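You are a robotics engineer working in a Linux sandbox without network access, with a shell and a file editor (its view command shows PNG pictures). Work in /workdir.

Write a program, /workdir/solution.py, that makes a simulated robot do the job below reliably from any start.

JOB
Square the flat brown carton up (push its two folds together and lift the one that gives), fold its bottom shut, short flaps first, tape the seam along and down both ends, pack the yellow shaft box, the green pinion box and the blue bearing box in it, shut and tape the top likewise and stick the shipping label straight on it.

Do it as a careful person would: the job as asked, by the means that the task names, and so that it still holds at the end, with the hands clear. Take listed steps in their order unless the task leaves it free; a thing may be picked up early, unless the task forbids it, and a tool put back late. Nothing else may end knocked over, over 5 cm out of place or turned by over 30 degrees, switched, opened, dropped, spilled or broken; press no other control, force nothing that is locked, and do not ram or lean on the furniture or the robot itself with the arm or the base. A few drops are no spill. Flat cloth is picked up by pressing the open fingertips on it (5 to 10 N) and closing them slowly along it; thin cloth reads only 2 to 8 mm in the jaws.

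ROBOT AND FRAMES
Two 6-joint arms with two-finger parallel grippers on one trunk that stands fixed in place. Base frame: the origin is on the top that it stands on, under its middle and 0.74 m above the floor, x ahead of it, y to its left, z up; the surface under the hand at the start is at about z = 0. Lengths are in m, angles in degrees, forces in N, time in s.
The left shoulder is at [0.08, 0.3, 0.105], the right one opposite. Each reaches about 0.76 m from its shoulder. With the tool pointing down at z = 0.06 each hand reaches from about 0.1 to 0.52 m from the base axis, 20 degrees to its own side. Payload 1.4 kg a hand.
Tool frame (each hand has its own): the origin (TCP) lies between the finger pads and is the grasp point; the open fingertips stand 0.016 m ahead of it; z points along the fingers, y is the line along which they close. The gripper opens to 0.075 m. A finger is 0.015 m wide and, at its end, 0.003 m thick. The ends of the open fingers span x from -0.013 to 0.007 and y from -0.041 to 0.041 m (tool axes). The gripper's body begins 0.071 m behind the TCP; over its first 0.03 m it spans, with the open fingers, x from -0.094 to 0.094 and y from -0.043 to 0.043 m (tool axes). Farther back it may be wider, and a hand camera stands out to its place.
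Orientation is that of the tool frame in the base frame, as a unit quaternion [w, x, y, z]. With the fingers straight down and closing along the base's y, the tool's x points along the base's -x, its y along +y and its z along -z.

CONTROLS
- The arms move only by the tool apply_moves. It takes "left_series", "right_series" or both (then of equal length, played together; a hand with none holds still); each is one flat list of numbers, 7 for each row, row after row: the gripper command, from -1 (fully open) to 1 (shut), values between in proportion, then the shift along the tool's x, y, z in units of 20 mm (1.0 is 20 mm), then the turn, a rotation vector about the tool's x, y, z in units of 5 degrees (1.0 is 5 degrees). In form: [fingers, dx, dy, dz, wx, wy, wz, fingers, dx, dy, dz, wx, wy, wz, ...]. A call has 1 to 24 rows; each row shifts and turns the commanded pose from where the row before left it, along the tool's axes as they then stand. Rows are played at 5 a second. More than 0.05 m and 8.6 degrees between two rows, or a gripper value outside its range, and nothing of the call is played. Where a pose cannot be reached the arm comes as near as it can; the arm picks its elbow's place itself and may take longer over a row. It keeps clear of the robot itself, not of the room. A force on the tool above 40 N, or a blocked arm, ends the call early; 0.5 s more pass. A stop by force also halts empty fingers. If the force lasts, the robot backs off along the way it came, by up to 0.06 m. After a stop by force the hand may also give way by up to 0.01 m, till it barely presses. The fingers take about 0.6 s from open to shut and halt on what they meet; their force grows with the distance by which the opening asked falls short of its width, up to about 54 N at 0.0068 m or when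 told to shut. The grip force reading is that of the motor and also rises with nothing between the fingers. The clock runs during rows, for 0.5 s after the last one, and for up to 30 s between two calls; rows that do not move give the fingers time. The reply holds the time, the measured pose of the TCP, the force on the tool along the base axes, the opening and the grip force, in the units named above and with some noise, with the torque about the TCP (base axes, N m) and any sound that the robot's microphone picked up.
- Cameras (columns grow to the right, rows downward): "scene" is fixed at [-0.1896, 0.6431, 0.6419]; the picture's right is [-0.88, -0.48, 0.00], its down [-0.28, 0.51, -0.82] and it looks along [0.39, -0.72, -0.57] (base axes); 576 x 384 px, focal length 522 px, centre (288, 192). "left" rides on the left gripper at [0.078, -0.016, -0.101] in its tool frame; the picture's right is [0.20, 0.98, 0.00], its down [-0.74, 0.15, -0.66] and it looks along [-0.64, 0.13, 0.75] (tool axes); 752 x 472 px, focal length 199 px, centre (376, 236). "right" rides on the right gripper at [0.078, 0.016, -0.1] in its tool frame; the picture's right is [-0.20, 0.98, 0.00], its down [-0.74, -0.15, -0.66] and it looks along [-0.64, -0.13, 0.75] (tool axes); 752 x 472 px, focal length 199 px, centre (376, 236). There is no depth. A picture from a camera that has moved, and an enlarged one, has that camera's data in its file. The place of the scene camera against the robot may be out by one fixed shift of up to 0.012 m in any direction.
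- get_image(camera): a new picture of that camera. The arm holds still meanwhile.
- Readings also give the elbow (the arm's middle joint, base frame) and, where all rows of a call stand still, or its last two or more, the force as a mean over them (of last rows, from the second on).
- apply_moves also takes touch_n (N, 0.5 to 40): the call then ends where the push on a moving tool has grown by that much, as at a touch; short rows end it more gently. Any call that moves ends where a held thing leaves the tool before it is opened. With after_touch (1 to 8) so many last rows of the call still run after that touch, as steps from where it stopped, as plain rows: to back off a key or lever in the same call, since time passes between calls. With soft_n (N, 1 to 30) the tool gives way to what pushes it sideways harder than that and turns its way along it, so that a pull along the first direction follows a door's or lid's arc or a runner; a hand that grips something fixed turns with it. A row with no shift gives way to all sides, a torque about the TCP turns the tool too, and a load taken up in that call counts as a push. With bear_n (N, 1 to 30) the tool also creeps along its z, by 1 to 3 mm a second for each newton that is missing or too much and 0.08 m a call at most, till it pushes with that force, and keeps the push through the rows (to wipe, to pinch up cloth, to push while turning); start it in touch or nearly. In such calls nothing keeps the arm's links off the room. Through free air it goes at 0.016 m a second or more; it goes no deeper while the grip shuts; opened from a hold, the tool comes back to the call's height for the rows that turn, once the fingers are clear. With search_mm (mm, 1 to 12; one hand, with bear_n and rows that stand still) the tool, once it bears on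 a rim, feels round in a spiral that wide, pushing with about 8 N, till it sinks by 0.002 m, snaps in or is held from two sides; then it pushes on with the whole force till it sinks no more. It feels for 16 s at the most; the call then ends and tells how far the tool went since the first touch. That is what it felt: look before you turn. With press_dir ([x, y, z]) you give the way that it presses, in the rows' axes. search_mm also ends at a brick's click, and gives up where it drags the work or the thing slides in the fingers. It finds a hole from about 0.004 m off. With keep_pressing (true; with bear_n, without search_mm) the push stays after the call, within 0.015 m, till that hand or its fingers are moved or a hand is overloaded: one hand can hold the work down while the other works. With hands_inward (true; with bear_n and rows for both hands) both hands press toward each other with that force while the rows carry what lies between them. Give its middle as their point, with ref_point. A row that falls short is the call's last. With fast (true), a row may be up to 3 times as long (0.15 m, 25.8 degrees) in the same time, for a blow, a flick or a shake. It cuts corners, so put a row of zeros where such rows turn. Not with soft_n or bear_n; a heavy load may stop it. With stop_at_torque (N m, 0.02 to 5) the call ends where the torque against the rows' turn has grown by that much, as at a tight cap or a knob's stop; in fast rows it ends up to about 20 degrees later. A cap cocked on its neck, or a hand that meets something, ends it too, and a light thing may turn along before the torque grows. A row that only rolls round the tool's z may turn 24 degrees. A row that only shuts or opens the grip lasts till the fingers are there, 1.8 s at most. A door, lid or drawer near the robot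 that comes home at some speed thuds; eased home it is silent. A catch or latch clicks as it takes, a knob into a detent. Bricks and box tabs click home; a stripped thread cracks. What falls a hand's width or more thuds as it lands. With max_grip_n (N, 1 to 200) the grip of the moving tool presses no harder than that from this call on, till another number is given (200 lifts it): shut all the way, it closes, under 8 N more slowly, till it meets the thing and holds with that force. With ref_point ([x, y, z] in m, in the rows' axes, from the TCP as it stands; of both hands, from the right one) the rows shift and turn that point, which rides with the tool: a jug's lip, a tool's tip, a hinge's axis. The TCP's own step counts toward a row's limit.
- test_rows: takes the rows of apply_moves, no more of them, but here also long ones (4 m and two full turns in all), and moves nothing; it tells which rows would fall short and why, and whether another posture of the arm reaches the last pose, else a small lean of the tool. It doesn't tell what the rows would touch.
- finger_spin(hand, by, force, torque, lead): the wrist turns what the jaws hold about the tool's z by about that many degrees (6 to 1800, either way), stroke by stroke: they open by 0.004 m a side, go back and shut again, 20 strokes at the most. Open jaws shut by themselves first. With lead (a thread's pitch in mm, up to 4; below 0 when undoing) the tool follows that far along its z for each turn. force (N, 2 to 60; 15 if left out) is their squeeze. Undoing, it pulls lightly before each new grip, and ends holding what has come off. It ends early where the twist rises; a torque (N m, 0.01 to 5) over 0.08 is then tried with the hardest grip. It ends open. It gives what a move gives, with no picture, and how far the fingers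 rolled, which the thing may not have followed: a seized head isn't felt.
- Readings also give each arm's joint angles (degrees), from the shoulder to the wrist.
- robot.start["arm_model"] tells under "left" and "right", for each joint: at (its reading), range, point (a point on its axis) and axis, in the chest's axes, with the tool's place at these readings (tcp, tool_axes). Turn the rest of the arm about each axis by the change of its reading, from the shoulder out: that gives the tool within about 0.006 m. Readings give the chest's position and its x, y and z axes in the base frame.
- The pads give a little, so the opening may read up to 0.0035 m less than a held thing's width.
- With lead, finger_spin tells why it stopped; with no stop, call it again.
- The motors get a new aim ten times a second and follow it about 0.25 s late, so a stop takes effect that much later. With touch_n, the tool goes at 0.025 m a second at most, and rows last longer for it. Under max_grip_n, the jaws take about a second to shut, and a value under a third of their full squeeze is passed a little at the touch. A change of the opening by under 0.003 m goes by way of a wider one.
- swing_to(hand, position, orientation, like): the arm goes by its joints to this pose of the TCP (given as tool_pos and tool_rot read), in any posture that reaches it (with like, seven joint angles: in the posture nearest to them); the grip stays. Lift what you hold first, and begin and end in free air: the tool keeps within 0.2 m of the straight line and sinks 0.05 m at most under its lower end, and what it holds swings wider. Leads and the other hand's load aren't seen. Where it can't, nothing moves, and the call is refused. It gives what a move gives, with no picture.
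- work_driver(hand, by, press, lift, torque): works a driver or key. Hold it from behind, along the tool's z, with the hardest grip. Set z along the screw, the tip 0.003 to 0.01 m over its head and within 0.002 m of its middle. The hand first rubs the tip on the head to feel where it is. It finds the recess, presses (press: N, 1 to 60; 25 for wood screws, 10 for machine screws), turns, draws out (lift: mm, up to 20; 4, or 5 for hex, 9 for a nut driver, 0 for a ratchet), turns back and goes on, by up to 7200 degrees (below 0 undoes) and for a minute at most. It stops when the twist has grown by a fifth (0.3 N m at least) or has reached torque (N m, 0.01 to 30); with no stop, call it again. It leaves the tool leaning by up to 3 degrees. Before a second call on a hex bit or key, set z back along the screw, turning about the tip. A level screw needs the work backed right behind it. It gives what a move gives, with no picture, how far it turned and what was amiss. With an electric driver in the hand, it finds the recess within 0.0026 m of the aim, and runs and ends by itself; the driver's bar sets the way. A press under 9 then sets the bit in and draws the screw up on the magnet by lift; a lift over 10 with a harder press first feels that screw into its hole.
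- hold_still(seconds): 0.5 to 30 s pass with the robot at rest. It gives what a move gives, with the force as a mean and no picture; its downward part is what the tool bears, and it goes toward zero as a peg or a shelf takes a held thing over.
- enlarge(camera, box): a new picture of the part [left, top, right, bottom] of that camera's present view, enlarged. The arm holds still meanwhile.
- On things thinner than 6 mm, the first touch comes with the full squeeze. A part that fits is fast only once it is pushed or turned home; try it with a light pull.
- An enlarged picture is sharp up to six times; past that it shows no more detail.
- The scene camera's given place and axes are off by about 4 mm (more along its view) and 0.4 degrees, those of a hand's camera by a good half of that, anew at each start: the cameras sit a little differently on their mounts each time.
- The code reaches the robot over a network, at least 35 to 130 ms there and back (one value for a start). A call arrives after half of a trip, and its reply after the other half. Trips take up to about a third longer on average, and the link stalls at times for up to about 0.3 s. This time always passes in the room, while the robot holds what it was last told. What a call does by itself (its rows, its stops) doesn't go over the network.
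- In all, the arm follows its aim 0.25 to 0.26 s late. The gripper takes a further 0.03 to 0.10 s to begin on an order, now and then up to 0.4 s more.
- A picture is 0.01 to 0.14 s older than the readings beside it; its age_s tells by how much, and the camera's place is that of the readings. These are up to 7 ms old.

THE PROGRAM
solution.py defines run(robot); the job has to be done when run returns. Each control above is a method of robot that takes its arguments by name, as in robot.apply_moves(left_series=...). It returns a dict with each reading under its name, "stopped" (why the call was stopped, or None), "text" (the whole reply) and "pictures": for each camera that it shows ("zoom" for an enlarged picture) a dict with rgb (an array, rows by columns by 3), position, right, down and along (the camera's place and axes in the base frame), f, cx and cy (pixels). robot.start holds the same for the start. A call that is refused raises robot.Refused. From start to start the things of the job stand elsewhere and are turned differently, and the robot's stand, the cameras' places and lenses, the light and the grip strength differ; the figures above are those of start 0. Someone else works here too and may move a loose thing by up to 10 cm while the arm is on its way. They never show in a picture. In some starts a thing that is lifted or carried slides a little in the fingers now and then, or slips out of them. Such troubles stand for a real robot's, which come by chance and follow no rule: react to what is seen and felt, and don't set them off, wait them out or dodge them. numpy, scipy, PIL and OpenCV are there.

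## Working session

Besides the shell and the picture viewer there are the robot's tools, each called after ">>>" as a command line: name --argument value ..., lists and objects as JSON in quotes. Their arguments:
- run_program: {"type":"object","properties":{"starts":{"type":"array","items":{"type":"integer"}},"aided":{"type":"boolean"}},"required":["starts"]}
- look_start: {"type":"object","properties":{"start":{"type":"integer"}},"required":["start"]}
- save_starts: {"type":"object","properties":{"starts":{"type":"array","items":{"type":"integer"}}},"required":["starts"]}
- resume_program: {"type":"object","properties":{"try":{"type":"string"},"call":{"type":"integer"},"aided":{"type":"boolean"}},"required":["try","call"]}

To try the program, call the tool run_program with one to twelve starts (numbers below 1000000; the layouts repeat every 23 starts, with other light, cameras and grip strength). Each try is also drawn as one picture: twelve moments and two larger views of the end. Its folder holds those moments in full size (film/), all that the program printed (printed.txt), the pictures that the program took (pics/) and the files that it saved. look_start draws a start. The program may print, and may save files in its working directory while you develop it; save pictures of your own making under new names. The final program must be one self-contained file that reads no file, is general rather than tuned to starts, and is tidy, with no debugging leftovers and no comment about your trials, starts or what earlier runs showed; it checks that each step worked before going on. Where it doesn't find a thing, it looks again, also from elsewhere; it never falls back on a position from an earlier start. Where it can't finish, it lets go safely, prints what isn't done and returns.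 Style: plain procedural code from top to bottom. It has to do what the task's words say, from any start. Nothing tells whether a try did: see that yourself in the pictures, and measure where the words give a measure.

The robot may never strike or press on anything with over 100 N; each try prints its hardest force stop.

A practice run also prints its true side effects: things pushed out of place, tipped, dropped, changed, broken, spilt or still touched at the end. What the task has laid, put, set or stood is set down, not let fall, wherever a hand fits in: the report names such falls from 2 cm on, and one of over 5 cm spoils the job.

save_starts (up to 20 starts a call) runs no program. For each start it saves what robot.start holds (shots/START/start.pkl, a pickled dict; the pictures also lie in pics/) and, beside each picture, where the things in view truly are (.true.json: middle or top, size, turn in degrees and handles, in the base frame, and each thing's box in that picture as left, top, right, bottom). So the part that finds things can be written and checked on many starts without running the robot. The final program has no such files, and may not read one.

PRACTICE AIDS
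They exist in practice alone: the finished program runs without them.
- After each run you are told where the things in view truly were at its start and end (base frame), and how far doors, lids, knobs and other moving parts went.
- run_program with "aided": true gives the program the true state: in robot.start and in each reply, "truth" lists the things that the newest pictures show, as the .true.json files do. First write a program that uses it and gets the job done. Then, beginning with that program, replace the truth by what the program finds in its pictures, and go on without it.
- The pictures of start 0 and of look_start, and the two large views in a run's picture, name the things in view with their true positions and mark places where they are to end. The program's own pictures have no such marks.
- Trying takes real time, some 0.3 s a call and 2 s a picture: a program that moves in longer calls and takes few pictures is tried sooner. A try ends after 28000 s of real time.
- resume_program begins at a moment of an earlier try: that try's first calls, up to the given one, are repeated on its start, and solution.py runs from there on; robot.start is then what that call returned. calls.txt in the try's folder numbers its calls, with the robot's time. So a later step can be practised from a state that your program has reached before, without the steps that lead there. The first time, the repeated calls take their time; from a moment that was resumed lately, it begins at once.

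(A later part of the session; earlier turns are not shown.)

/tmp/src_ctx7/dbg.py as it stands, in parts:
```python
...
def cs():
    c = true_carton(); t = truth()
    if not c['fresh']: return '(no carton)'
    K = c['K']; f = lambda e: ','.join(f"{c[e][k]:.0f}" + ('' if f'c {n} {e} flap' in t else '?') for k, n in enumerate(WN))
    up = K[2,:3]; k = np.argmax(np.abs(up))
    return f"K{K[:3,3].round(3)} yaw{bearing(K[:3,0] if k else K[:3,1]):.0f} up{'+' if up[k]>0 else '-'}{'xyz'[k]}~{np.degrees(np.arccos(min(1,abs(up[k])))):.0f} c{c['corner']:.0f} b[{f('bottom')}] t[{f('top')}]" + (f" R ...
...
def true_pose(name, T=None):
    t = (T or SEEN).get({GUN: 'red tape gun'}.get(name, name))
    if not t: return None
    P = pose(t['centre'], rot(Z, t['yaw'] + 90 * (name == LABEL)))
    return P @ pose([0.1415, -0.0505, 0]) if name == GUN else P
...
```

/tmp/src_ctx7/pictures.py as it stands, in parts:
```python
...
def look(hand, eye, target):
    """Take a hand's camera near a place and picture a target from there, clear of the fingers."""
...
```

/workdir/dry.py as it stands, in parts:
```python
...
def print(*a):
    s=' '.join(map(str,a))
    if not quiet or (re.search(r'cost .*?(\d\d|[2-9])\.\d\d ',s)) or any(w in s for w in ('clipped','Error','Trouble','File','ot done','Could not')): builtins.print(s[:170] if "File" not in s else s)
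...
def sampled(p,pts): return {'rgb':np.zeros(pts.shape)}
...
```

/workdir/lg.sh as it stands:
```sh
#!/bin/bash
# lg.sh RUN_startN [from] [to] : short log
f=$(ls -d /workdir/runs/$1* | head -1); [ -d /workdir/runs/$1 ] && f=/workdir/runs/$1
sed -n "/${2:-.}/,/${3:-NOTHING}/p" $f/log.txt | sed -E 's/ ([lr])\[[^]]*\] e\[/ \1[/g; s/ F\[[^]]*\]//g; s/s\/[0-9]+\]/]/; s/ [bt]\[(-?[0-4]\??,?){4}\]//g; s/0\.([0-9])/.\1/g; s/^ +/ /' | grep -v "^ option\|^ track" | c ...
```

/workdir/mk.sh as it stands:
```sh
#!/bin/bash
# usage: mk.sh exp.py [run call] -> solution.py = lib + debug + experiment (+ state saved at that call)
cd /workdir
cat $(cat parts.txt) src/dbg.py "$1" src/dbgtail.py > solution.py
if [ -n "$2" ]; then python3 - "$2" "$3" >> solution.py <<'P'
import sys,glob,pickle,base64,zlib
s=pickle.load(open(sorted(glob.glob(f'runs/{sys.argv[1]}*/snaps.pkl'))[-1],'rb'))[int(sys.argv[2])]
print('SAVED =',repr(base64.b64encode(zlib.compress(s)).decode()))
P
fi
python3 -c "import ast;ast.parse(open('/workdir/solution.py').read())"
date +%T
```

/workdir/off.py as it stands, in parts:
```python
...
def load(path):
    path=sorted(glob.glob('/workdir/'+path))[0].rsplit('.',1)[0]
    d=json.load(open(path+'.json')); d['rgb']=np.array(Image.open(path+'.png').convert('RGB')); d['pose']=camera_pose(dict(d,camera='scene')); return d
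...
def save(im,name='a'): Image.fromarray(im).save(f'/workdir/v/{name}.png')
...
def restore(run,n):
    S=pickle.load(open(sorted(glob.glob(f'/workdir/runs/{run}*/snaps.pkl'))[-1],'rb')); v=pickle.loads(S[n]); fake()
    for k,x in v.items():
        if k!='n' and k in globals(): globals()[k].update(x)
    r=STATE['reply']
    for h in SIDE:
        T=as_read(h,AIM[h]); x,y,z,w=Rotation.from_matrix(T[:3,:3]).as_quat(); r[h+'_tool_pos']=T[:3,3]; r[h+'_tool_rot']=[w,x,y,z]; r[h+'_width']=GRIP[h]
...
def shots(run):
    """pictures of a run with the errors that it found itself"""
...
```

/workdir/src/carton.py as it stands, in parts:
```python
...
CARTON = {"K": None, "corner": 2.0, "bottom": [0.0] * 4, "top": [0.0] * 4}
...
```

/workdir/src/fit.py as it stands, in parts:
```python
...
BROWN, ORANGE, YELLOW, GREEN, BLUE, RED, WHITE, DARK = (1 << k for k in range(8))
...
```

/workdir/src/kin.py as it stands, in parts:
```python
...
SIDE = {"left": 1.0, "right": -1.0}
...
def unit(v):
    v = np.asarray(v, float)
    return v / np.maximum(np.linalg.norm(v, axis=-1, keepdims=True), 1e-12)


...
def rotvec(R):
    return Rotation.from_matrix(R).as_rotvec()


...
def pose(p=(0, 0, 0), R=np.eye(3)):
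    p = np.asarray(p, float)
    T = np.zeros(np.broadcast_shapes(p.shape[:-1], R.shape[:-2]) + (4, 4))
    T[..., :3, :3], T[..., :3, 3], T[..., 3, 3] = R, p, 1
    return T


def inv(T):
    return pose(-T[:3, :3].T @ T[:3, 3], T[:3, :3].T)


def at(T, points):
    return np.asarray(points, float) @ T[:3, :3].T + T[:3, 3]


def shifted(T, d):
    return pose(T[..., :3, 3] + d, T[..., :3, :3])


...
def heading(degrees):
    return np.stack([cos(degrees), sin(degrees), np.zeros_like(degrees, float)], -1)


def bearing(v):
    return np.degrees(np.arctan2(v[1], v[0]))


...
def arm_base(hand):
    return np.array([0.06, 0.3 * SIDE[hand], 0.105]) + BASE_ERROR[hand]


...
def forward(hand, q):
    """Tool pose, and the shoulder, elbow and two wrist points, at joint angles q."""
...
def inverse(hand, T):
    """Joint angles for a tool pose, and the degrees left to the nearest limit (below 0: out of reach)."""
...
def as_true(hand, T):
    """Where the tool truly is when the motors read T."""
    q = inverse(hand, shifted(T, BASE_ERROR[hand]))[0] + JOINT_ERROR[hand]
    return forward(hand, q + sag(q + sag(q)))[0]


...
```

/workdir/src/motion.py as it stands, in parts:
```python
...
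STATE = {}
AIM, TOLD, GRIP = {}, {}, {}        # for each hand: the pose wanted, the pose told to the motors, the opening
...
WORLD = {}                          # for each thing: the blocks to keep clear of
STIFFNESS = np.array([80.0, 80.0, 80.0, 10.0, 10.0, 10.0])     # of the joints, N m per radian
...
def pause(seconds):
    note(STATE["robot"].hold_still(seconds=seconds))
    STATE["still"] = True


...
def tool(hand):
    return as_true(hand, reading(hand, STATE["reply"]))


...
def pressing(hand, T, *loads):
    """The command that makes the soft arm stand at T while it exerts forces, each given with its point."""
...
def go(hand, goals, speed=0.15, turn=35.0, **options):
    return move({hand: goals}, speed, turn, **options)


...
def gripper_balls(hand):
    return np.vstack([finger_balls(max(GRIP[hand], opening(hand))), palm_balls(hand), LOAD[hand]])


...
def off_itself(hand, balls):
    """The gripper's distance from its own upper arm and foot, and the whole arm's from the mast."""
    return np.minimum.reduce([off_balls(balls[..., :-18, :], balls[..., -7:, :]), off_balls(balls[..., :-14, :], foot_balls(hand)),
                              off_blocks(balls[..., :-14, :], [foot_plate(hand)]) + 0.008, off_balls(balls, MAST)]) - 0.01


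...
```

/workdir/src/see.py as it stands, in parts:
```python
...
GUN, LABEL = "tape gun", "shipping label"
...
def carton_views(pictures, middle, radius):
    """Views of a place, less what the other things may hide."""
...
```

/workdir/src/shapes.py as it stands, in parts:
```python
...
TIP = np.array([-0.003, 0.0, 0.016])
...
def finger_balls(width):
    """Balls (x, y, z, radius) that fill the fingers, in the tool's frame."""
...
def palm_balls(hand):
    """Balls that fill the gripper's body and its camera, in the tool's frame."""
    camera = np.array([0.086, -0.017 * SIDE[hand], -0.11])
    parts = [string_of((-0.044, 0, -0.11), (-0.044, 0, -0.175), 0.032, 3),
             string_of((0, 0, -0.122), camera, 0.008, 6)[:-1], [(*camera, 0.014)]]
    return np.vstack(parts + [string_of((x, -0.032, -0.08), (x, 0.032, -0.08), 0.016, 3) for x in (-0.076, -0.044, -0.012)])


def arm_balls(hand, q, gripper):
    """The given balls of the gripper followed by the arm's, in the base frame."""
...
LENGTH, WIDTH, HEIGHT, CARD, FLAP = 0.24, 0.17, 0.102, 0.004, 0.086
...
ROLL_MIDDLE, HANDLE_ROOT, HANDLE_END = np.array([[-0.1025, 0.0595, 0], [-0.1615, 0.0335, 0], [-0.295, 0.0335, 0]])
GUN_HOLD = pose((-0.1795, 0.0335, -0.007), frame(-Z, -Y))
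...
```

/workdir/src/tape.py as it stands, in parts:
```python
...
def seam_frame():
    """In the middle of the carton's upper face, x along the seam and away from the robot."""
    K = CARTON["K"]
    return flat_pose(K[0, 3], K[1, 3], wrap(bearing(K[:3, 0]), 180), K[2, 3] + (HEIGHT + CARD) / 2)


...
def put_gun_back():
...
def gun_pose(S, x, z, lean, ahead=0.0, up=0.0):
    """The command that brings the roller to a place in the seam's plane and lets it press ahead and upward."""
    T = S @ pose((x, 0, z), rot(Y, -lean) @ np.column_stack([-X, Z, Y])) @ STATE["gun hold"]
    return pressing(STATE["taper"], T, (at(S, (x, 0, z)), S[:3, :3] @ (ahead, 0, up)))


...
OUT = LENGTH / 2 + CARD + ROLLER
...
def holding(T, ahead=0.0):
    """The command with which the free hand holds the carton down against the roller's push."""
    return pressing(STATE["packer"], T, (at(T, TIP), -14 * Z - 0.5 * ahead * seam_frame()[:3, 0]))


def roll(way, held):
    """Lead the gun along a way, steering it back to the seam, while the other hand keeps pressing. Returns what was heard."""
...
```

View /workdir/v/a.png

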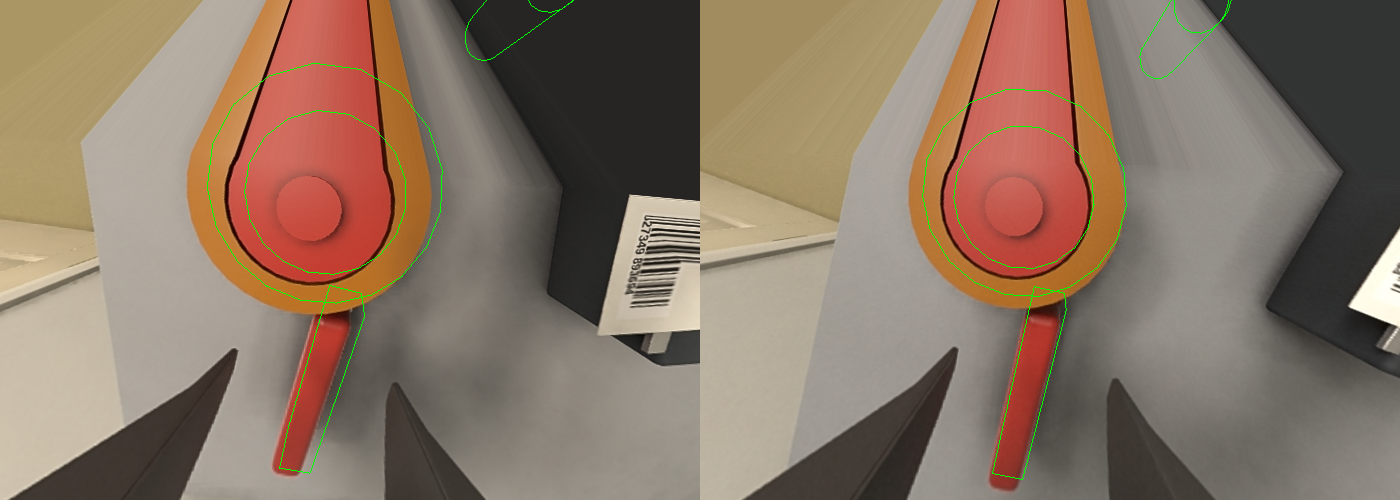

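```bash
cd /workdir && cat > /tmp/a.py <<'E'
exec(open('off.py').read())
ims=[]
for run in ('062_start4','062_start8','062_start17','062_start13'):
    P=shots(run)[:22]
    T={}
    for p in P: T.update(p['truth'])
    U=true_pose(GUN,T)
    x,y=np.meshgrid(np.arange(-0.32,0.03,0.0005),np.arange(0.125,-0.03,-0.0005))
    pts=at(U,np.stack([x,y,0*x+0.025],-1))
    p=min([p for p in P if sampled(p,pts[::10,::10])['seen'].mean()>235],key=lambda p:np.linalg.norm(p['pose'][:2,3]-U[:2,3]))
    print(at(inv(U),p['pose'][:3,3]))
    im=sampled(p,pts)['rgb']
    f=lambda q:(int((q[0]+0.32)*2000),int((0.125-q[1])*2000))
    cv2.circle(im,f((0,0)),24,(0,255,0));cv2.circle(im,f(ROLL_MIDDLE),106,(0,255,0));cv2.circle(im,f(ROLL_MIDDLE),72,(0,255,0))
    cv2.line(im,f((0,-0.0123)),f((-0.1,-0.0123+0.0213)),(255,255,0))
    ims.append(im)
save(np.vstack([np.hstack(ims[:2]),np.hstack(ims[2:])]))
E
python3 /tmp/a.py; grep -h "saw tape gun" runs/06[12]*/log.txt
```

```text
[0.2081 0.062  0.3012]
[0.0447 0.0115 0.4103]
[0.0374 0.0585 0.4273]
[0.053  0.0717 0.4077]
   saw tape gun 22 [0.252 0.489] 0.75 err [2 1] -0.0
   saw tape gun left [0.252 0.493] 0.91 err [3 4] -0.0
   saw tape gun left [0.249 0.497] 0.92 err [2 3] 0.0
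   saw tape gun left [0.247 0.499] 0.90 err [3 3] 0.2
   saw tape gun 22 [0.202 0.492] 0.75 err [2 3] 0.3
   saw tape gun left [0.201 0.495] 0.92 err [1 6] 0.2
   saw tape gun left [0.197 0.498] 0.92 err [0 5] 0.1
   saw tape gun left [0.192 0.503] 0.92 err [1 6] -0.1
   saw tape gun 22 [0.2   0.487] 0.75 err [-1 -2] 0.5
   saw tape gun left [0.2  0.49] 0.91 err [-2  1] 0.7
   saw tape gun left [0.194 0.494] 0.93 err [-1  2] 0.3
   saw tape gun left [0.192 0.493] 0.90 err [-2  1] 0.9
   saw tape gun 22 [0.249 0.54 ] 0.70 err [-2  1] 0.6
   saw tape gun left [0.249 0.544] 0.93 err [-3  5] 0.9
   saw tape gun left [0.253 0.533] 0.93 err [-3  4] 0.8
   saw tape gun left [0.253 0.529] 0.93 err [-3  4] 0.6
   saw tape gun 22 [0.102 0.581] 0.78 err [5 1] -0.2
   saw tape gun left [0.104 0.585] 0.93 err [6 6] 0.0
   saw tape gun left [0.103 0.578] 0.93 err [5 6] -0.4
   saw tape gun left [0.105 0.581] 0.93 err [6 5] -0.5
   saw tape gun 22 [0.25 0.49] 0.77 err [1 1] -0.2
   saw tape gun 22 [0.203 0.493] 0.76 err [2 4] 0.4
   saw tape gun left [0.201 0.495] 0.92 err [1 6] 0.1
   saw tape gun left [0.202 0.489] 0.90 err [1 5] 0.8
   saw tape gun 22 [0.201 0.492] 0.78 err [1 3] 0.2
   saw tape gun left [0.2   0.496] 0.91 err [-1  7] 0.3
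   saw tape gun 22 [0.102 0.581] 0.79 err [4 3] 0.0
   saw tape gun left [0.104 0.585] 0.93 err [6 6] 0.0
   saw tape gun left [0.107 0.584] 0.92 err [6 7] -0.1
   saw tape gun 22 [0.25 0.49] 0.77 err [1 1] -0.3
   saw tape gun left [0.251 0.496] 0.92 err [1 7] 0.2
   saw tape gun left [0.245 0.501] 0.90 err [0 7] 0.3
```

View /workdir/v/a.png

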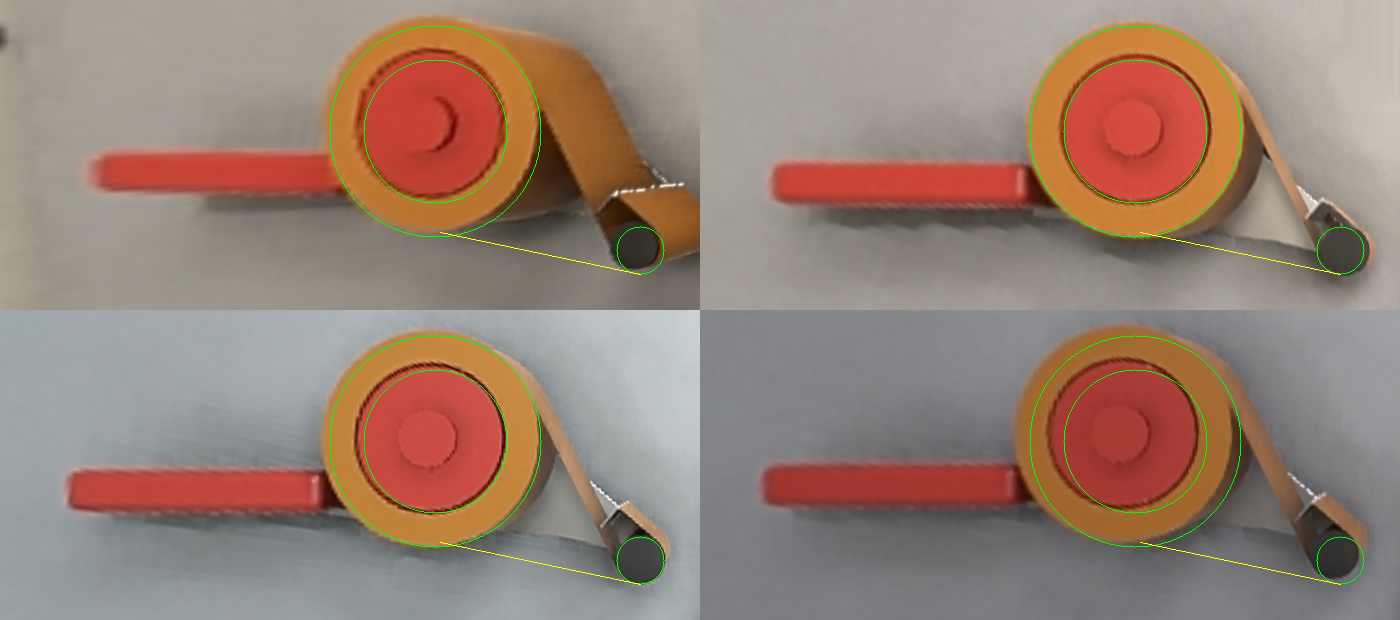

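```bash
cd /workdir && cat >> off.py <<'E'
def jac(hand,T,point):
    q=inverse(hand,T)[0]; _,(sh,el,wr,ce)=forward(hand,q); ac=heading(q[0]+90)
    axes=np.array([Z,ac,ac,ac,unit(np.cross(ce-wr,ac)),-T[:3,2]]); pts=np.array([arm_base(hand),sh,el,wr,ce,ce]); return np.cross(axes,point-pts)
def forces(run,n,t0,t1):
    restore(run,n); S=seam_frame(); out={}
    for h,c,A,T,F,M,why in pickle.load(open(f'/workdir/runs/{run}/rec.pkl','rb')):
        if t0<=c<=t1:
            gun=h==STATE['taper']; p=(T@inv(STATE['gun hold']))[:3,3] if gun else at(T,TIP)
            tq=np.radians(inverse(h,A)[0]-inverse(h,T)[0])*STIFFNESS; w=np.array([.3,.3,.3,1,1,1])
            f=np.linalg.lstsq(jac(h,T,p)*w[:,None],tq*w,rcond=None)[0]
            out.setdefault(c,[]).append(f"{h[0]} {(1000*at(inv(S),p)).round().astype(int)} f{(f@S[:3,:3]).round(1)} F{(-np.array(F)@S[:3,:3]).round().astype(int)}"+(f" tq{tq.round(1)}" if gun else ''))
    for c,v in out.items(): print(round(c),re.sub(' +',' ',' | '.join(v)))
E
cat > /tmp/a.py <<'E'
exec(open('off.py').read())
forces('062_start4',220,341,378); print(); forces('062_start17',245,365,376); print(); forces('062_start4',430,706,716)
E
python3 /tmp/a.py
```

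```text
343 l [-163 4 -44] f[-0.1 -2.7 -1.3] F[-1 1 2] tq[ 2.3 0.4 -0.7 0.1 -0.2 0.2] | r [82 5 0] f[ 0.4 -1. -13.4] F[ -2 -2 -12]
344 l [-135 0 -45] f[ 0.6 -0.5 -0.2] F[1 0 4] tq[ 2.2 0.4 -1.1 0.2 -0. 0.1] | r [82 6 0] f[ -0. -1.1 -13.4] F[ -2 -1 -13]
345 l [-131 1 -45] f[ 5.7 -1.6 -0.8] F[8 2 3] tq[ 3.8 0.7 -0.8 0.5 0.7 -1.1] | r [81 5 0] f[ -2.5 -1.1 -13.5] F[ -5 -2 -13]
347 l [-131 2 -9] f[ 5.8 -1.6 -0.1] F[ 5 -1 8] tq[ 3.7 0.7 -1.4 0.4 0.7 -1.1] | r [81 5 -1] f[ -2.6 -1.1 -13.5] F[ -6 -2 -11]
348 l [-132 0 -1] f[ 2.8 -1.4 -0.2] F[ 1 -2 8] tq[ 2.8 1. -1.8 0.2 0.3 -0.4] | r [82 4 -1] f[ -1.3 -0.9 -13.4] F[ -3 -2 -12]
349 l [-122 -1 16] f[ 1.8 -1.2 -0.8] F[-1 0 4] tq[ 1.6 1.4 -1.5 0.3 0.3 -0.2] | r [82 4 -1] f[ -1.3 -0.9 -13.4] F[ -1 -1 -12]
350 l [-111 -3 17] f[-0.1 -1.7 -2.4] F[ 2 2 -1] tq[ 1.8 1.5 -0.1 0.4 -0.1 0.1] | r [82 3 -1] f[ 0.5 -0.6 -13.6] F[ 0 -1 -11]
351 l [-111 -1 14] f[ 0.3 -1.3 -7.4] F[ 0 0 -5] tq[ 1.7 3.2 2.3 1.7 -0. -0.1] | r [82 3 -1] f[ 0.4 -0.7 -13.5] F[ 0 -1 -11]
353 l [-87 0 13] f[ 0.8 -1.4 -7.8] F[ 0 0 -2] tq[ 2. 3.3 2.7 1.7 -0.1 -0.2] | r [82 3 -1] f[ 0.3 -0.7 -13.6] F[ -2 -2 -13]
355 r [86 3 39] f[ 1.1 0. -1.3] F[2 1 2]
356 r [ 2 -60 39] f[-0.8 -1.4 0.1] F[-1 1 -2]
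359 r [ -5 -65 2] f[ 1.4 1.9 -14.5] F[ -1 1 -14]
360 l [-63 -1 14] f[ 0.6 -1.1 -7.7] F[ 1 1 -4] tq[ 1.8 3.4 2.7 1.7 -0.1 -0.1] | r [ -4 -65 2] f[ 0.7 1.2 -14.1] F[ 0 0 -13]
362 l [-4 1 13] f[ 0.6 -1.5 -7.9] F[ 2 0 -2] tq[ 1. 3.8 2.1 1.4 -0. -0.4] | r [ -4 -65 2] f[ 0.7 1.2 -14.1] F[ 0 1 -12]
365 l [54 0 12] f[ 1. -0.3 -7.3] F[ 1 0 -2] tq[ 0.6 3.6 1.2 0.9 -0.1 -0.9] | r [ -4 -65 2] f[ 0.7 1.2 -14.1] F[ 0 0 -14]
368 l [114 0 11] f[ 0.9 -0.1 -6.4] F[ 3 -2 1] tq[ 0.3 3.3 0. 0.5 -0. -1.1] | r [ -4 -65 2] f[ 0.8 1.3 -14.1] F[ 1 -1 -13]
369 l [117 1 12] f[ 0.7 -0.2 -2.6] F[2 0 1] tq[-0. 1.8 -1.4 0.4 0.1 -0.6] | r [ -4 -64 2] f[ 0.7 0.6 -13.7] F[ 1 0 -12]
370 l [143 -3 0] f[0.5 0.8 0.1] F[1 0 7] tq[ 0.3 1. -1.5 0.2 -0. -0.1] | r [ -4 -64 2] f[ 0.7 0.7 -13.8] F[ 0 0 -12]
372 l [140 -1 -12] f[ 0.2 0. -0.4] F[ 4 -1 4] tq[ 0.2 1.1 -1. 0.3 0.1 -0.1] | r [ -4 -64 2] f[ 0.7 0.7 -13.8] F[ 0 0 -11]
373 l [116 10 -10] f[-4.1 -0.9 -0.3] F[-4 -2 2] tq[-1.4 0.2 0.5 0.5 -0.4 0.4] | r [ 4 -66 3] f[ 2.4 0.1 -13. ] F[ 0 0 -11]
374 l [115 4 -40] f[-4.6 -1. -1.4] F[-5 0 2] tq[-1.7 0.6 0.5 0.6 -0.5 0.3] | r [ 4 -66 2] f[ 2.4 0.1 -13. ] F[ 0 0 -12]
376 l [116 -1 -45] f[-2. -0.4 -0.1] F[-2 0 6] tq[-0.8 -0.1 -0.3 0.5 -0.1 0.3] | r [ 3 -67 2] f[ 1.6 0.6 -13.4] F[ 0 -1 -12]
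378 l [117 -3 -45] f[-2.1 0.2 -0.4] F[-2 -2 5] tq[-1. 0.1 -0.6 0.6 -0.3 0.3] | r [ 3 -66 2] f[ 1.5 0.5 -13.3] F[ 1 0 -12]

366 l [-161 2 -44] f[-0.2 -0.5 0. ] F[1 1 4] tq[ 1.4 -2. 2.3 -0.3 -0.2 0.2] | r [80 -8 2] f[ 2.9 2.3 -16. ] F[ 0 -1 -15]
368 l [-133 -2 -43] f[0.5 0.9 0.6] F[1 1 3] tq[ 1.9 -1.8 1.6 0. -0.1 0.1] | r [80 -7 2] f[ 2.3 2.1 -15.9] F[ 0 -1 -14]
369 l [-126 0 -42] f[ 5.2 0.1 -0.2] F[6 1 5] tq[ 3.5 -1.2 1.6 0.4 0.8 -0.9] | r [74 -5 2] f[ 1.1 2.4 -16.9] F[ 1 0 -12]
371 l [-123 3 -7] f[ 5. -0.8 0. ] F[ 4 -1 6] tq[ 2.9 -0.6 0.7 0.2 0.8 -0.9] | r [74 -4 2] f[ 1.1 2.3 -16.9] F[ -1 0 -15]
372 l [-125 0 -1] f[2.2 0.1 0.6] F[2 0 5] tq[ 2.2 -1. 0.6 0.1 0.3 -0.3] | r [76 -4 2] f[ 1.9 1.9 -16.4] F[ 0 0 -14]
373 l [-118 -2 18] f[ 1.3 -0.4 -0.7] F[ 0 -1 6] tq[ 1.8 -0.6 1.2 0.1 0.1 -0.2] | r [76 -4 2] f[ 1.9 1.9 -16.4] F[ 0 1 -13]
374 l [-117 -3 19] f[ 0.5 -0.3 -1.6] F[ 1 -2 3] tq[ 2.4 -1.1 2.9 0.2 -0.2 -0. ] | r [80 -6 2] f[ 2.6 1.9 -15.8] F[ 2 0 -13]
376 l [-124 37 -35] f[ 2.9 -1. -1.6] F[4 0 3] tq[ 3. -0.6 1.9 0.2 0.3 -0.5] | r [80 -5 2] f[ 2.5 1.8 -15.7] F[ 1 0 -14]

707 l [-155 4 -42] f[-1. -7.7 -4.9] F[ 0 -1 4] tq[-0. 1.3 0.8 -0.4 -0. 0.1] | r [90 6 -1] f[ -0.7 -1.1 -12.3] F[ -1 -2 -10]
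708 l [-133 1 -44] f[ 0.4 -4.3 -2.6] F[2 1 2] tq[ 0.6 0.4 0.7 -0.2 0.1 -0.1] | r [89 6 0] f[ -1.1 -1.2 -12.4] F[ -3 -1 -12]
710 l [-128 2 -45] f[ 5.5 -6. -3.7] F[6 0 3] tq[ 2. 1.1 1. 0.1 0.8 -1.3] | r [87 8 -1] f[ -3.6 -1.5 -12.3] F[ -4 -2 -10]
711 l [-128 2 -11] f[ 5.7 -3. -0.7] F[6 2 6] tq[ 2.1 0.3 0.2 0. 0.8 -1.3] | r [87 8 -1] f[ -3.6 -1.5 -12.3] F[ -5 -2 -11]
712 l [-129 1 -2] f[ 2.7 -3.8 -1.4] F[3 0 7] tq[ 1.5 0.5 -0. -0.1 0.3 -0.6] | r [88 7 -1] f[ -2.2 -1.3 -12.4] F[ -2 -2 -11]
713 l [-122 -4 16] f[ 1.8 -1.8 -1.2] F[ 1 -1 5] tq[ 1.2 0.2 0.5 0.1 0.2 -0.3] | r [88 7 -1] f[ -2.2 -1.4 -12.3] F[ -1 -1 -11]
714 l [-115 -6 22] f[ 0.4 -2.4 -3. ] F[2 2 0] tq[ 0.5 0.4 2. 0.2 0.1 -0.1] | r [89 6 -1] f[ -0.7 -1.2 -12.2] F[ 1 0 -10]
716 l [-111 -2 19] f[ 0.3 -2.3 -8.3] F[ 0 2 -4] tq[ 0.6 2.1 4.6 1.5 0. -0.2] | r [89 6 -1] f[ -0.8 -1.1 -12.3] F[ -2 -2 -10]
```

```bash
cd /workdir && cat > /tmp/a.py <<'E'
exec(open('off.py').read())
for run,n in (('062_start4',215),('062_start4',428),('062_start17',242)):
    restore(run,n); S=seam_frame(); print(np.degrees(rotvec(GUN_HOLD[:3,:3].T@STATE['gun hold'][:3,:3])).round())
    for x,z,a in ((-OUT,-0.042,76),(-OUT,-0.042,84),(-OUT,-0.042,92),(-OUT,0.016,76),(-OUT,0.016,84),(-OUT,0.016,92),(OUT,-0.048,25),(OUT,-0.048,55)):
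        T=gun_pose(S,x,z,a,6.5*(x<0)); q,m=inverse('left',T); print(x,z,a,T[:3,3].round(3),q.round(),m.round(),off_itself('left',arm_balls('left',q,gripper_balls('left'))).round(3))
E
python3 /tmp/a.py
cat > exp/e34.py <<'E'
def run(robot):
    STATE["steer"] = 0.0
    held = tool('right') @ pose(); held = pressing('right', AIM['right'], (at(tool('right'), TIP), 14 * Z))
    def st(z, f, a=76):
        roll([(-OUT, z, a, f, 0)], held); pause(1.5); print('        ', z, f, STATE['reply'].get('heard', ''))
    roll([(-OUT - 0.025, -0.018, 76, 0, 0)], held)
    for f in (1, 3, 4, 5, 6, 7): st(-0.018, f)
    for z in (-0.028, -0.034, -0.04, -0.046, -0.052, -0.03, -0.016, -0.010, -0.004): st(z, 7)
    roll([(-OUT - 0.02, -0.004, 76, 0, 0), (-OUT - 0.04, 0.03, 76, 0, 0)], held)
    go('right', [held, shifted(held, 0.03 * Z)], 0.08)
    put_gun_back(); print(cs())
    S = seam_frame(); look('right', at(S, (-0.25, -0.12, 0.12)), at(S, (-0.1, 0, -0.03)))
E
./mk.sh exp/e34.py 062_start4 215; sed -n 213,218p runs/062_start4/calls.txt | cut -c1-150
```

```text
[ 0. -8.  0.]
-0.136 -0.042 76 [ 0.17  -0.045  0.316] [-86. -32. 134. -17.  28.   2.] 41.0 0.095
-0.136 -0.042 84 [ 0.147 -0.055  0.313] [-93. -29. 133. -19.  34.  -7.] 42.0 0.084
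-0.136 -0.042 92 [ 0.124 -0.065  0.308] [-99. -26. 132. -21.  39. -16.] 43.0 0.068
-0.136 0.016 76 [ 0.17  -0.044  0.375] [-86. -30. 119.  -5.  28.   2.] 46.0 0.112
-0.136 0.016 84 [ 0.147 -0.055  0.373] [-93. -28. 118.  -6.  34.  -7.] 50.0 0.101
-0.136 0.016 92 [ 0.124 -0.065  0.368] [-99. -25. 118.  -9.  39. -16.] 46.0 0.081
0.136 -0.048 25 [0.516 0.107 0.248] [ -5.  16. 113. -45. -54.  70.] 33.0 0.221
0.136 -0.048 55 [0.449 0.078 0.308] [-11.  -2. 119. -37. -50.  43.] 37.0 0.218
[ 0. -8.  0.]
-0.136 -0.042 76 [ 0.157 -0.039  0.229] [-89. -31. 153. -37.  30.   2.] 22.0 0.042
-0.136 -0.042 84 [ 0.134 -0.049  0.226] [-96. -27. 151. -39.  36.  -7.] 24.0 0.031
-0.136 -0.042 92 [ 0.112 -0.058  0.221] [-102.  -22.  150.  -43.   41.  -16.] 25.0 0.02
-0.136 0.016 76 [ 0.157 -0.039  0.288] [-89. -34. 141. -22.  30.   2.] 34.0 0.071
-0.136 0.016 84 [ 0.134 -0.049  0.286] [-96. -31. 139. -24.  36.  -7.] 36.0 0.06
-0.136 0.016 92 [ 0.111 -0.059  0.281] [-102.  -27.  138.  -27.   41.  -16.] 37.0 0.049
0.136 -0.048 25 [0.507 0.107 0.164] [ -5.  26. 122. -64. -55.  70.] 21.0 0.218
0.136 -0.048 55 [0.439 0.078 0.224] [-11.   4. 133. -58. -51.  43.] 27.0 0.179
[0. 0. 0.]
-0.136 -0.042 76 [ 0.178 -0.052  0.315] [-82. -27. 124.  -4.  27.   6.] 51.0 0.1
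-0.136 -0.042 84 [ 0.156 -0.063  0.312] [-89. -24. 123.  -4.  34.  -2.] 52.0 0.087
-0.136 -0.042 92 [ 0.134 -0.074  0.308] [-95. -21. 121.  -6.  40. -10.] 45.0 0.06
-0.136 0.016 76 [ 0.178 -0.052  0.375] [-82. -24. 109.   8.  27.   6.] 52.0 0.113
-0.136 0.016 84 [ 0.156 -0.062  0.372] [-89. -22. 107.   8.  34.  -2.] 52.0 0.101
-0.136 0.016 92 [ 0.134 -0.073  0.368] [-95. -19. 106.   7.  40. -10.] 45.0 0.073
0.136 -0.048 25 [0.51  0.119 0.248] [ -3.  19. 106. -35. -60.  65.] 27.0 0.217
0.136 -0.048 55 [0.445 0.086 0.308] [-10.  -0. 110. -20. -52.  35.] 35.0 0.215
05:04:49
213 337.4 s apply_moves
214 337.4 s get_image
215 340.9 s apply_moves
216 342.6 s apply_moves
217 343.8 s apply_moves
218 345.0 s apply_moves
```

>>> resume_program --try "062_start4" --call 215 --aided true

```text
start 4: the program ran to its end; ended at 418 s after 44 calls; force stops 0; side effects: none; picture: runs/063_start4/film.png
truly, at the start (base frame, m): flat brown carton middle [0.184, 0.192, 0.002], turned 97.0 degrees; yellow shaft box middle [0.103, -0.1, 0.017], turned -80.0 degrees; flat brown carton inside top [0.229, 0.198, 0.089], turned 97.0 degrees; blue bearing box middle [0.215, -0.051, 0.01], turned 134.0 degrees; shipping label middle [0.001, 0.66, 0.075], turned 103.0 degrees; flat brown carton front bottom flap middle [0.277, 0.204, 0.002], turned to 0.0 degrees (shut 90.0, open 0.0); flat brown carton back bottom flap middle [0.255, 0.372, 0.012], turned to 0.0 degrees (shut 90.0, open 0.0); flat brown carton left bottom flap middle [0.278, 0.169, 0.009], turned to 0.0 degrees (shut 90.0, open 0.0); flat brown carton back wall middle [0.162, 0.36, 0.012], turned to 178.0 degrees (shut 90.0, open 0.0); flat brown carton left wall middle [0.189, 0.157, 0.009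], turned to 2.0 degrees (shut 90.0, open 0.0); flat brown carton front top flap middle [0.091, 0.18, 0.002], turned to 0.0 degrees (shut 90.0, open 0.0); flat brown carton back top flap middle [0.069, 0.348, 0.012], turned to 0.0 degrees (shut 90.0, open 0.0); flat brown carton left top flap middle [0.1, 0.145, 0.009], turned to 0.0 degrees (shut 90.0, open 0.0)
truly, at the end (base frame, m): flat brown carton middle [0.278, -0.092, 0.137], turned 25.0 degrees; blue bearing box middle [0.257, -0.221, 0.01], turned 91.0 degrees; shipping label middle [0.001, 0.66, 0.075], turned 103.0 degrees; red tape gun middle [0.172, 0.711, 0.029], turned -99.0 degrees; flat brown carton left bottom flap middle [0.172, -0.046, 0.184], turned to 88.6 degrees (shut 90.0, open 0.0); flat brown carton front bottom flap middle [0.263, -0.06, 0.213], turned to 53.4 degrees (shut 90.0, open 0.0); flat brown carton left wall middle [0.133, -0.063, 0.137], turned to 88.4 degrees (shut 90.0, open 0.0); flat brown carton back bottom flap middle [0.223, 0.036, 0.213], turned to 53.4 degrees (shut 90.0, open 0.0); label feeder middle [-0.031, 0.652, 0.038], turned 103.0 degrees; flat brown carton left top flap middle [0.133, -0.063, 0.047], turned to 1.1 degrees (shut 90.0, open 0.0); flat brown carton right bottom flap middle [0.314, 0.022, 0.184], turned to 88.6 degrees (shut 90.0, open 0.0); flat brown carton back wall middle [0.209, 0.067, 0.137], turned to 91.6 degrees (shut 90.0, open 0.0); flat brown carton front top flap middle [0.277, -0.091, 0.043], turned to 1.4 degrees (shut 90.0, open 0.0); flat brown carton right wall middle [0.354, 0.039, 0.137], turned to 88.4 degrees (shut 90.0, open 0.0); flat brown carton right top flap middle [0.354, 0.039, 0.047], turned to -0.2 degrees (shut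 90.0, open 0.0)
truly, parts that move: flat brown carton front bottom flap turns from 90 (shut) to 0 (open) degrees: 0 at the start, 0 to 90.3 on the way, 53.4 at the end; flat brown carton back bottom flap turns from 90 (shut) to 0 (open) degrees: 0 at the start, -0.1 to 90.3 on the way, 53.4 at the end; flat brown carton left bottom flap turns from 90 (shut) to 0 (open) degrees: 0 at the start, 0 to 147.9 on the way, 88.6 at the end; flat brown carton back wall turns from 90 (shut) to 0 (open) degrees: 178 at the start, 45 to 178 on the way, 91.6 at the end; flat brown carton left wall turns from 90 (shut) to 0 (open) degrees: 2 at the start, 2 to 135 on the way, 88.4 at the end; flat brown carton front top flap turns from 90 (shut) to 0 (open) degrees: 0 at the start, -1.4 to 4.2 on the way, 1.4 at the end; flat brown carton back top flap turns from 90 (shut) to 0 (open) degrees: 0 at the start, -2 to 0.5 on the way, 0.5 at the end; flat brown carton left top flap turns from 90 (shut) to 0 (open) degrees: 0 at the start, 0 to 2.2 on the way, 1.1 at the end
```

```bash
cd /workdir; ./lg.sh 063 | paste - - | cut -c1-110; cat >> off.py <<'E'
def unfolded(p,gain=1.3):
    CARTON.update(p['snap']['CARTON']); S=seam_frame(); end=0.124
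    along, across = np.arange(-end - 0.11, end + 0.11, 0.001), np.linspace(-0.09, 0.09, 181)
    below = np.maximum(np.abs(along) - end, 0)
    track = np.stack(np.broadcast_arrays(np.clip(along, -end, end)[:, None], across, -below[:, None]), -1)
    s=sampled(p,at(S,track)); im=np.uint8(np.clip(s['rgb']*gain,0,255)); im[s['seen']==0]//=2; im[[110,358],:15]=255; return im
E
cat > /tmp/a.py <<'E'
exec(open('off.py').read())
P=shots('063_start4'); save(unfolded(P[-1],1.8)[:160])
E
python3 /tmp/a.py
```

```text
#216 d[-0 4 -3] a77 err[-3 -3 -8] K[-3 -8] 1 	#217 d[1 1 -3] a77 err[-4 -3 -7] K[-3 -8] 1 
 -.018 1 	#219 d[3 2 -4] a78 err[-6 -3 -6] K[-3 -8] 1 
 -.018 3 	#221 d[3 2 -4] a78 err[-6 -2 -6] K[-3 -9] 1 rip
 -.018 4 	#223 d[4 1 -4] a78 err[-6 -2 -6] K[-3 -9] 1 
 -.018 5 	#225 d[5 1 -4] a78 err[-7 -3 -6] K[-3 -9] 1 
 -.018 6 	#227 d[5 1 -4] a78 err[-7 -3 -6] K[-3 -9] 1 
 -.018 7 	#229 d[6 -2 -0] a78 err[-7 -3 -6] K[-3 -9] 1 
 -.028 7 	#231 d[5 -2 0] a78 err[-7 -2 -6] K[-3 -9] 1 
 -.034 7 	#233 d[5 -2 1] a78 err[-7 -3 -6] K[-3 -9] 1 rip
 -.04 7 	#235 d[5 -1 1] a78 err[-7 -2 -6] K[-3 -9] 1 
 -.046 7 	#237 d[5 1 -0] a78 err[-6 -3 -6] K[-3 -9] 1 
 -.052 7 	#239 d[6 5 -9] a78 err[-7 -2 -6] K[-3 -9] 1 
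 -.03 7 	#241 d[6 3 -9] a78 err[-7 -2 -6] K[-3 -9] 1 
 -.016 7 	#243 d[ 6 3 -10] a78 err[-7 -3 -7] K[-2 -10] 1 
 -.01 7 	#245 d[7 2 -9] a78 err[-8 -3 -6] K[-2 -10] 1 
 -.004 7 	#247 d[1 -4 -4] a77 err[-3 -3 -8] K[-3 -10] 1 
#248 d[-2 -5 -2] a77 err[-3 -4 -8] K[-3 -10] 1 	K[ .251 -.007  .137] yaw25 up-z~0 c88 b[90?,61,89,58]
== call 259: end	
```

View /workdir/v/a.png

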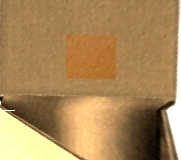

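```bash
cd /workdir && cat > /tmp/a.py <<'E'
exec(open('off.py').read())
def bare(pictures):
    S, end = seam_frame(), LENGTH / 2 + CARD
    along, across = np.arange(-end - 0.07, end + 0.07, 0.002), np.linspace(-0.07, 0.07, 71)
    below = np.maximum(np.abs(along) - end, 0)
    track = np.stack(np.broadcast_arrays(np.clip(along, -end, end)[:, None], across, -below[:, None]), -1)
    outward = np.where(below[:, None] > 0, np.outer(np.sign(along), X), Z)
    taped = False
    for picture in pictures:
        strip = sampled(picture, at(S, track))
        richness = np.log((strip["rgb"][..., 0] + 1.0) / (strip["rgb"][..., 2] + 1.0))
        plain = np.median(richness[:, np.abs(across) > 0.045], 1)
        sides = [np.median(richness[:, np.abs(across - y) < 0.005], 1) for y in (-0.007, 0.007)]
        in_view = np.sum(outward * unit(at(inv(S), picture["pose"][:3, 3]) - track[:, 35]), 1) > 0.3
        taped |= in_view & (plain > 0.2) & (np.minimum(*sides) > plain + 0.2)
    s="".join("#" if t else "." for t in taped); print(s[:35],s[35:50],s[50:-50].count('.'),s[-50:-35],s[-35:])
for run in sorted(glob.glob('runs/06[12]*')):
    P=shots(run[5:]); idx=[i for i,p in enumerate(P) if p['tag']=='tape laid']
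    for k in range(0,len(idx)-6,7):
        Q=[P[i] for i in idx[k+3:k+7]]
        if [p['camera'] for p in Q]==['left','right']*2: CARTON.update(Q[0]['snap']['CARTON']); print(run[5:].ljust(12),end=''); bare(Q)
E
python3 /tmp/a.py
```

```text
062_start13 ......############################# #..############ 0 ##############. #############################......
062_start13 ################################### ..############# 0 ############### ###################################
062_start4  .....##########.................... .############## 0 ############### ##############################.....
062_start4  ################################### ############### 0 ############### #################################..
062_start8  ......###################.......... ...#........... 94 ............... ...................................
```

```bash
cd /workdir && for s in 4 8 13 17; do echo S$s; ./lg.sh 062_start$s | grep "stayed\|rest:\|Could\|inside\|label seen\|label end\|stop:\|clipped\|  at " | tr '\n' ';' | cut -c1-900; echo; done; grep -h "^   carton" runs/062*/log.txt | awk '{print $2}' | sort | uniq -c | tr '\n' ' '
```

```text
S4
[212] rest: | K[.251 .008 .089] yaw91 up-y~0 c92; stayed .056 7327;Could not pack the boxes: the carton has been moved.; at pack:1609 move_box:1535 set_box_down:1518 carton_stayed:1209; inside yellow shaft box .56; inside green pinion box .03; inside blue bearing box .37; stayed .012 5936; label end (array([ -9., -42.,  -1.]), 1, 0, [.105, .105])  .0101; label seen [104.  44.] [76. 99.] .0 7550;

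S8
[208] rest: | K[.248 .004 .089] yaw90 up-y~0 c92; stop: out of reach; stop: out of reach; stop: out of reach;Could not tape the bottom: the carton can't be made out.;Could not tape the bottom: the carton can't be made out.;Could not tape the bottom: the carton can't be made out.;

S13
[224] rest: | K[.247 .01 .089] yaw87 up-y~0 c92; stayed .068 5981;Could not pack the boxes: the carton has been moved.; at pack:1606 move_box:1535 set_box_down:1518 carton_stayed:1209; inside yellow shaft box .55; inside green pinion box .16; inside blue bearing box .42; label end (array([ -6., -42.,  -1.]), 0, 0, [.105, .106])  .0104; label seen [106.  44.] [75. 99.] .0 7599;

S17
 stop: stopped in row 1 (right hand): the held thing left the tool; the commanded pose is now the measured one; stop: stopped in row 3 (right hand): the held thing left the tool; the commanded pose is now the measured one;[236] rest: | K[.242 .01 .089] yaw89 up-y~0 c92; stop: out of reach; stop: out of reach; stop: out of reach;Could not tape the bottom: the carton can't be made out.;Could not tape the bottom: the carton can't be made out.;Could not tape the bottom: the carton can't be made out.;

      9 0.00       2 0.05       1 0.06       1 0.81       1 0.82       1 0.83       1 0.84       2 0.89       1 0.90       3 0.91       1 0.92       4 0.93       9 0.94      17 0.95       5 0.96       2 0.97       1 0.98 
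```

```bash
cd /workdir && cat > /tmp/a.py <<'E'
exec(open('off.py').read())
ims=[]
for run in ('062_start4','062_start13'):
    P=shots(run); sc=[p for p in P if p['camera']=='scene' and p['box'] is None]
    k=max(i for i,p in enumerate(sc) if p['tag']=='stand it upright'); j=max(i for i,p in enumerate(sc) if p['tag']=='tape the bottom')
    for p in (sc[j],sc[k]):
        CARTON.update(p['snap']['CARTON']); WORLD.clear(); WORLD.update(p['snap']['WORLD'])
        v,=carton_views([p],CARTON['K'][:3,3],0.32); im=v['rgb'].copy(); im[v['seen']==0]//=2; ims.append(im[30:200,45:215]); ims.append(np.dstack([np.uint8(255*(v['colours']&BROWN>0))]*3)[30:200,45:215])
    p=[p for p in P if p['camera']=='right' and p['tag']=='trouble']; 
    ims+= [cv2.resize(q['rgb'][0:340,200:540],(170,170)) for q in p[-2:]]
save(cv2.resize(np.vstack([np.hstack(ims[:6]),np.hstack(ims[6:])]),None,fx=1.4,fy=1.4))
E
python3 /tmp/a.py
```

```text
(no output)
```

View /workdir/v/a.png

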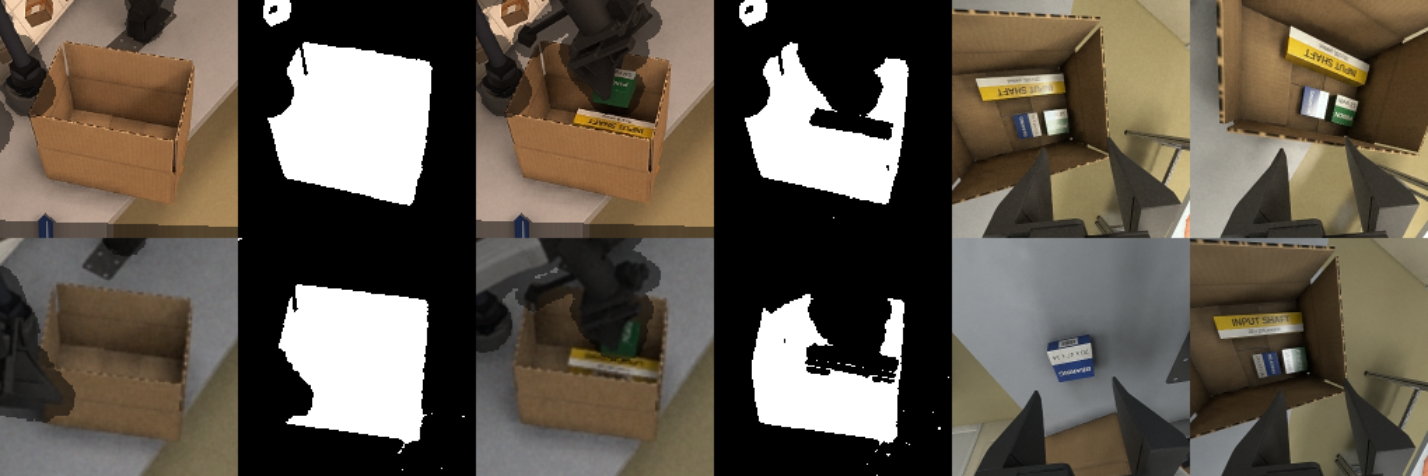

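```bash
cd /workdir && grep -h "other arm" runs/062_start8/log.txt | head -1 | cut -c130-330; cat > /tmp/a.py <<'E'
exec(open('off.py').read())
for run,ns in (('062_start4',(224,230,437,443)),('062_start8',(226,303,304)),('062_start17',(249,250,251,258)),):
    for n in ns:
        restore(run,n); S=seam_frame()
        B={h:arm_balls(h,inverse(h,as_true(h,TOLD[h]))[0],np.vstack([finger_balls(GRIP[h]),palm_balls(h)])) for h in SIDE}
        held=AIM['right']
        for _ in range(9): held=forward('right',inverse('right',held)[0]+inverse('right',AIM['right'])[0]-inverse('right',holding(held))[0])[0]
        z=S[:3,:3].T@held[:3,2]
        d=np.linalg.norm(B['left'][:,None,:3]-B['right'][:,:3],axis=-1)-B['left'][:,None,3]-B['right'][:,3]; i,j=np.unravel_index(d.argmin(),d.shape)
        print(run,n,'gap',d.min().round(3),i-len(d),j-len(d),'toward',bearing(z).round(),'tilt',np.degrees(np.arccos(-z[2])).round(),inverse('right',held)[0].round(),inverse('right',AIM['right'])[0].round())
E
python3 /tmp/a.py; grep -h -B2 "hold:" runs/062_start{4,17}/log.txt | grep option
```

```text
004 m and 0.0 degrees) / the right forearm leant on something, up to 7 N
062_start4 224 gap 0.021 -71 -16 toward 35.0 tilt 45.0 [50.  0. 95. 40.  6.  6.] [50.  4. 99. 52.  5.  6.]
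062_start4 230 gap 0.165 -70 -37 toward 70.0 tilt 60.0 [ 26. -16. 114.  50.  54.  51.] [ 26. -14. 117.  57.  45.  51.]
062_start4 437 gap 0.059 -62 -10 toward 36.0 tilt 24.0 [53. 16. 88. 52.  2.  4.] [53. 20. 91. 57.  2.  4.]
062_start4 443 gap 0.137 -70 -37 toward 80.0 tilt 55.0 [ 28.  -3. 118.  45.  52.  65.] [ 28.   0. 121.  49.  43.  65.]
062_start8 226 gap 0.015 -71 -16 toward 35.0 tilt 45.0 [47.  3. 93. 40.  7.  7.] [47.  7. 97. 51.  6.  7.]
062_start8 303 gap 0.04 -71 -10 toward 35.0 tilt 45.0 [48.  3. 93. 39.  7.  7.] [48.  7. 97. 51.  6.  7.]
062_start8 304 gap 0.047 -42 -16 toward 33.0 tilt 72.0 [48. -1. 88. 22.  7.  7.] [48.  4. 93. 40.  7.  7.]
062_start17 249 gap 0.049 -72 -10 toward 35.0 tilt 50.0 [ 47.  -1. 100.  32.  12.  10.] [ 47.   4. 104.  45.  10.  10.]
062_start17 250 gap 0.033 -71 -16 toward 35.0 tilt 50.0 [ 47.  -1. 100.  32.  12.  10.] [ 47.   4. 104.  45.  10.  10.]
062_start17 251 gap 0.04 -71 -16 toward 33.0 tilt 76.0 [46. -6. 95. 16. 14. 11.] [ 46.  -1. 100.  34.  13.  10.]
062_start17 258 gap 0.104 -70 -42 toward 70.0 tilt 60.0 [ 24.  -2. 102.  55.  56.  60.] [ 24.   1. 105.  60.  47.  60.]
   option right 161 cost 0.87 margin 32 room 0.006
   option right 65 cost 0.52 margin 28 room 0.023
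   option right 157 cost 0.67 margin 20 room 0.008
   option right 130 cost 0.49 margin 30 room 0.022
   option right 162 cost 1.03 margin 39 room 0.003
   option right 120 cost 0.54 margin 25 room 0.023
```

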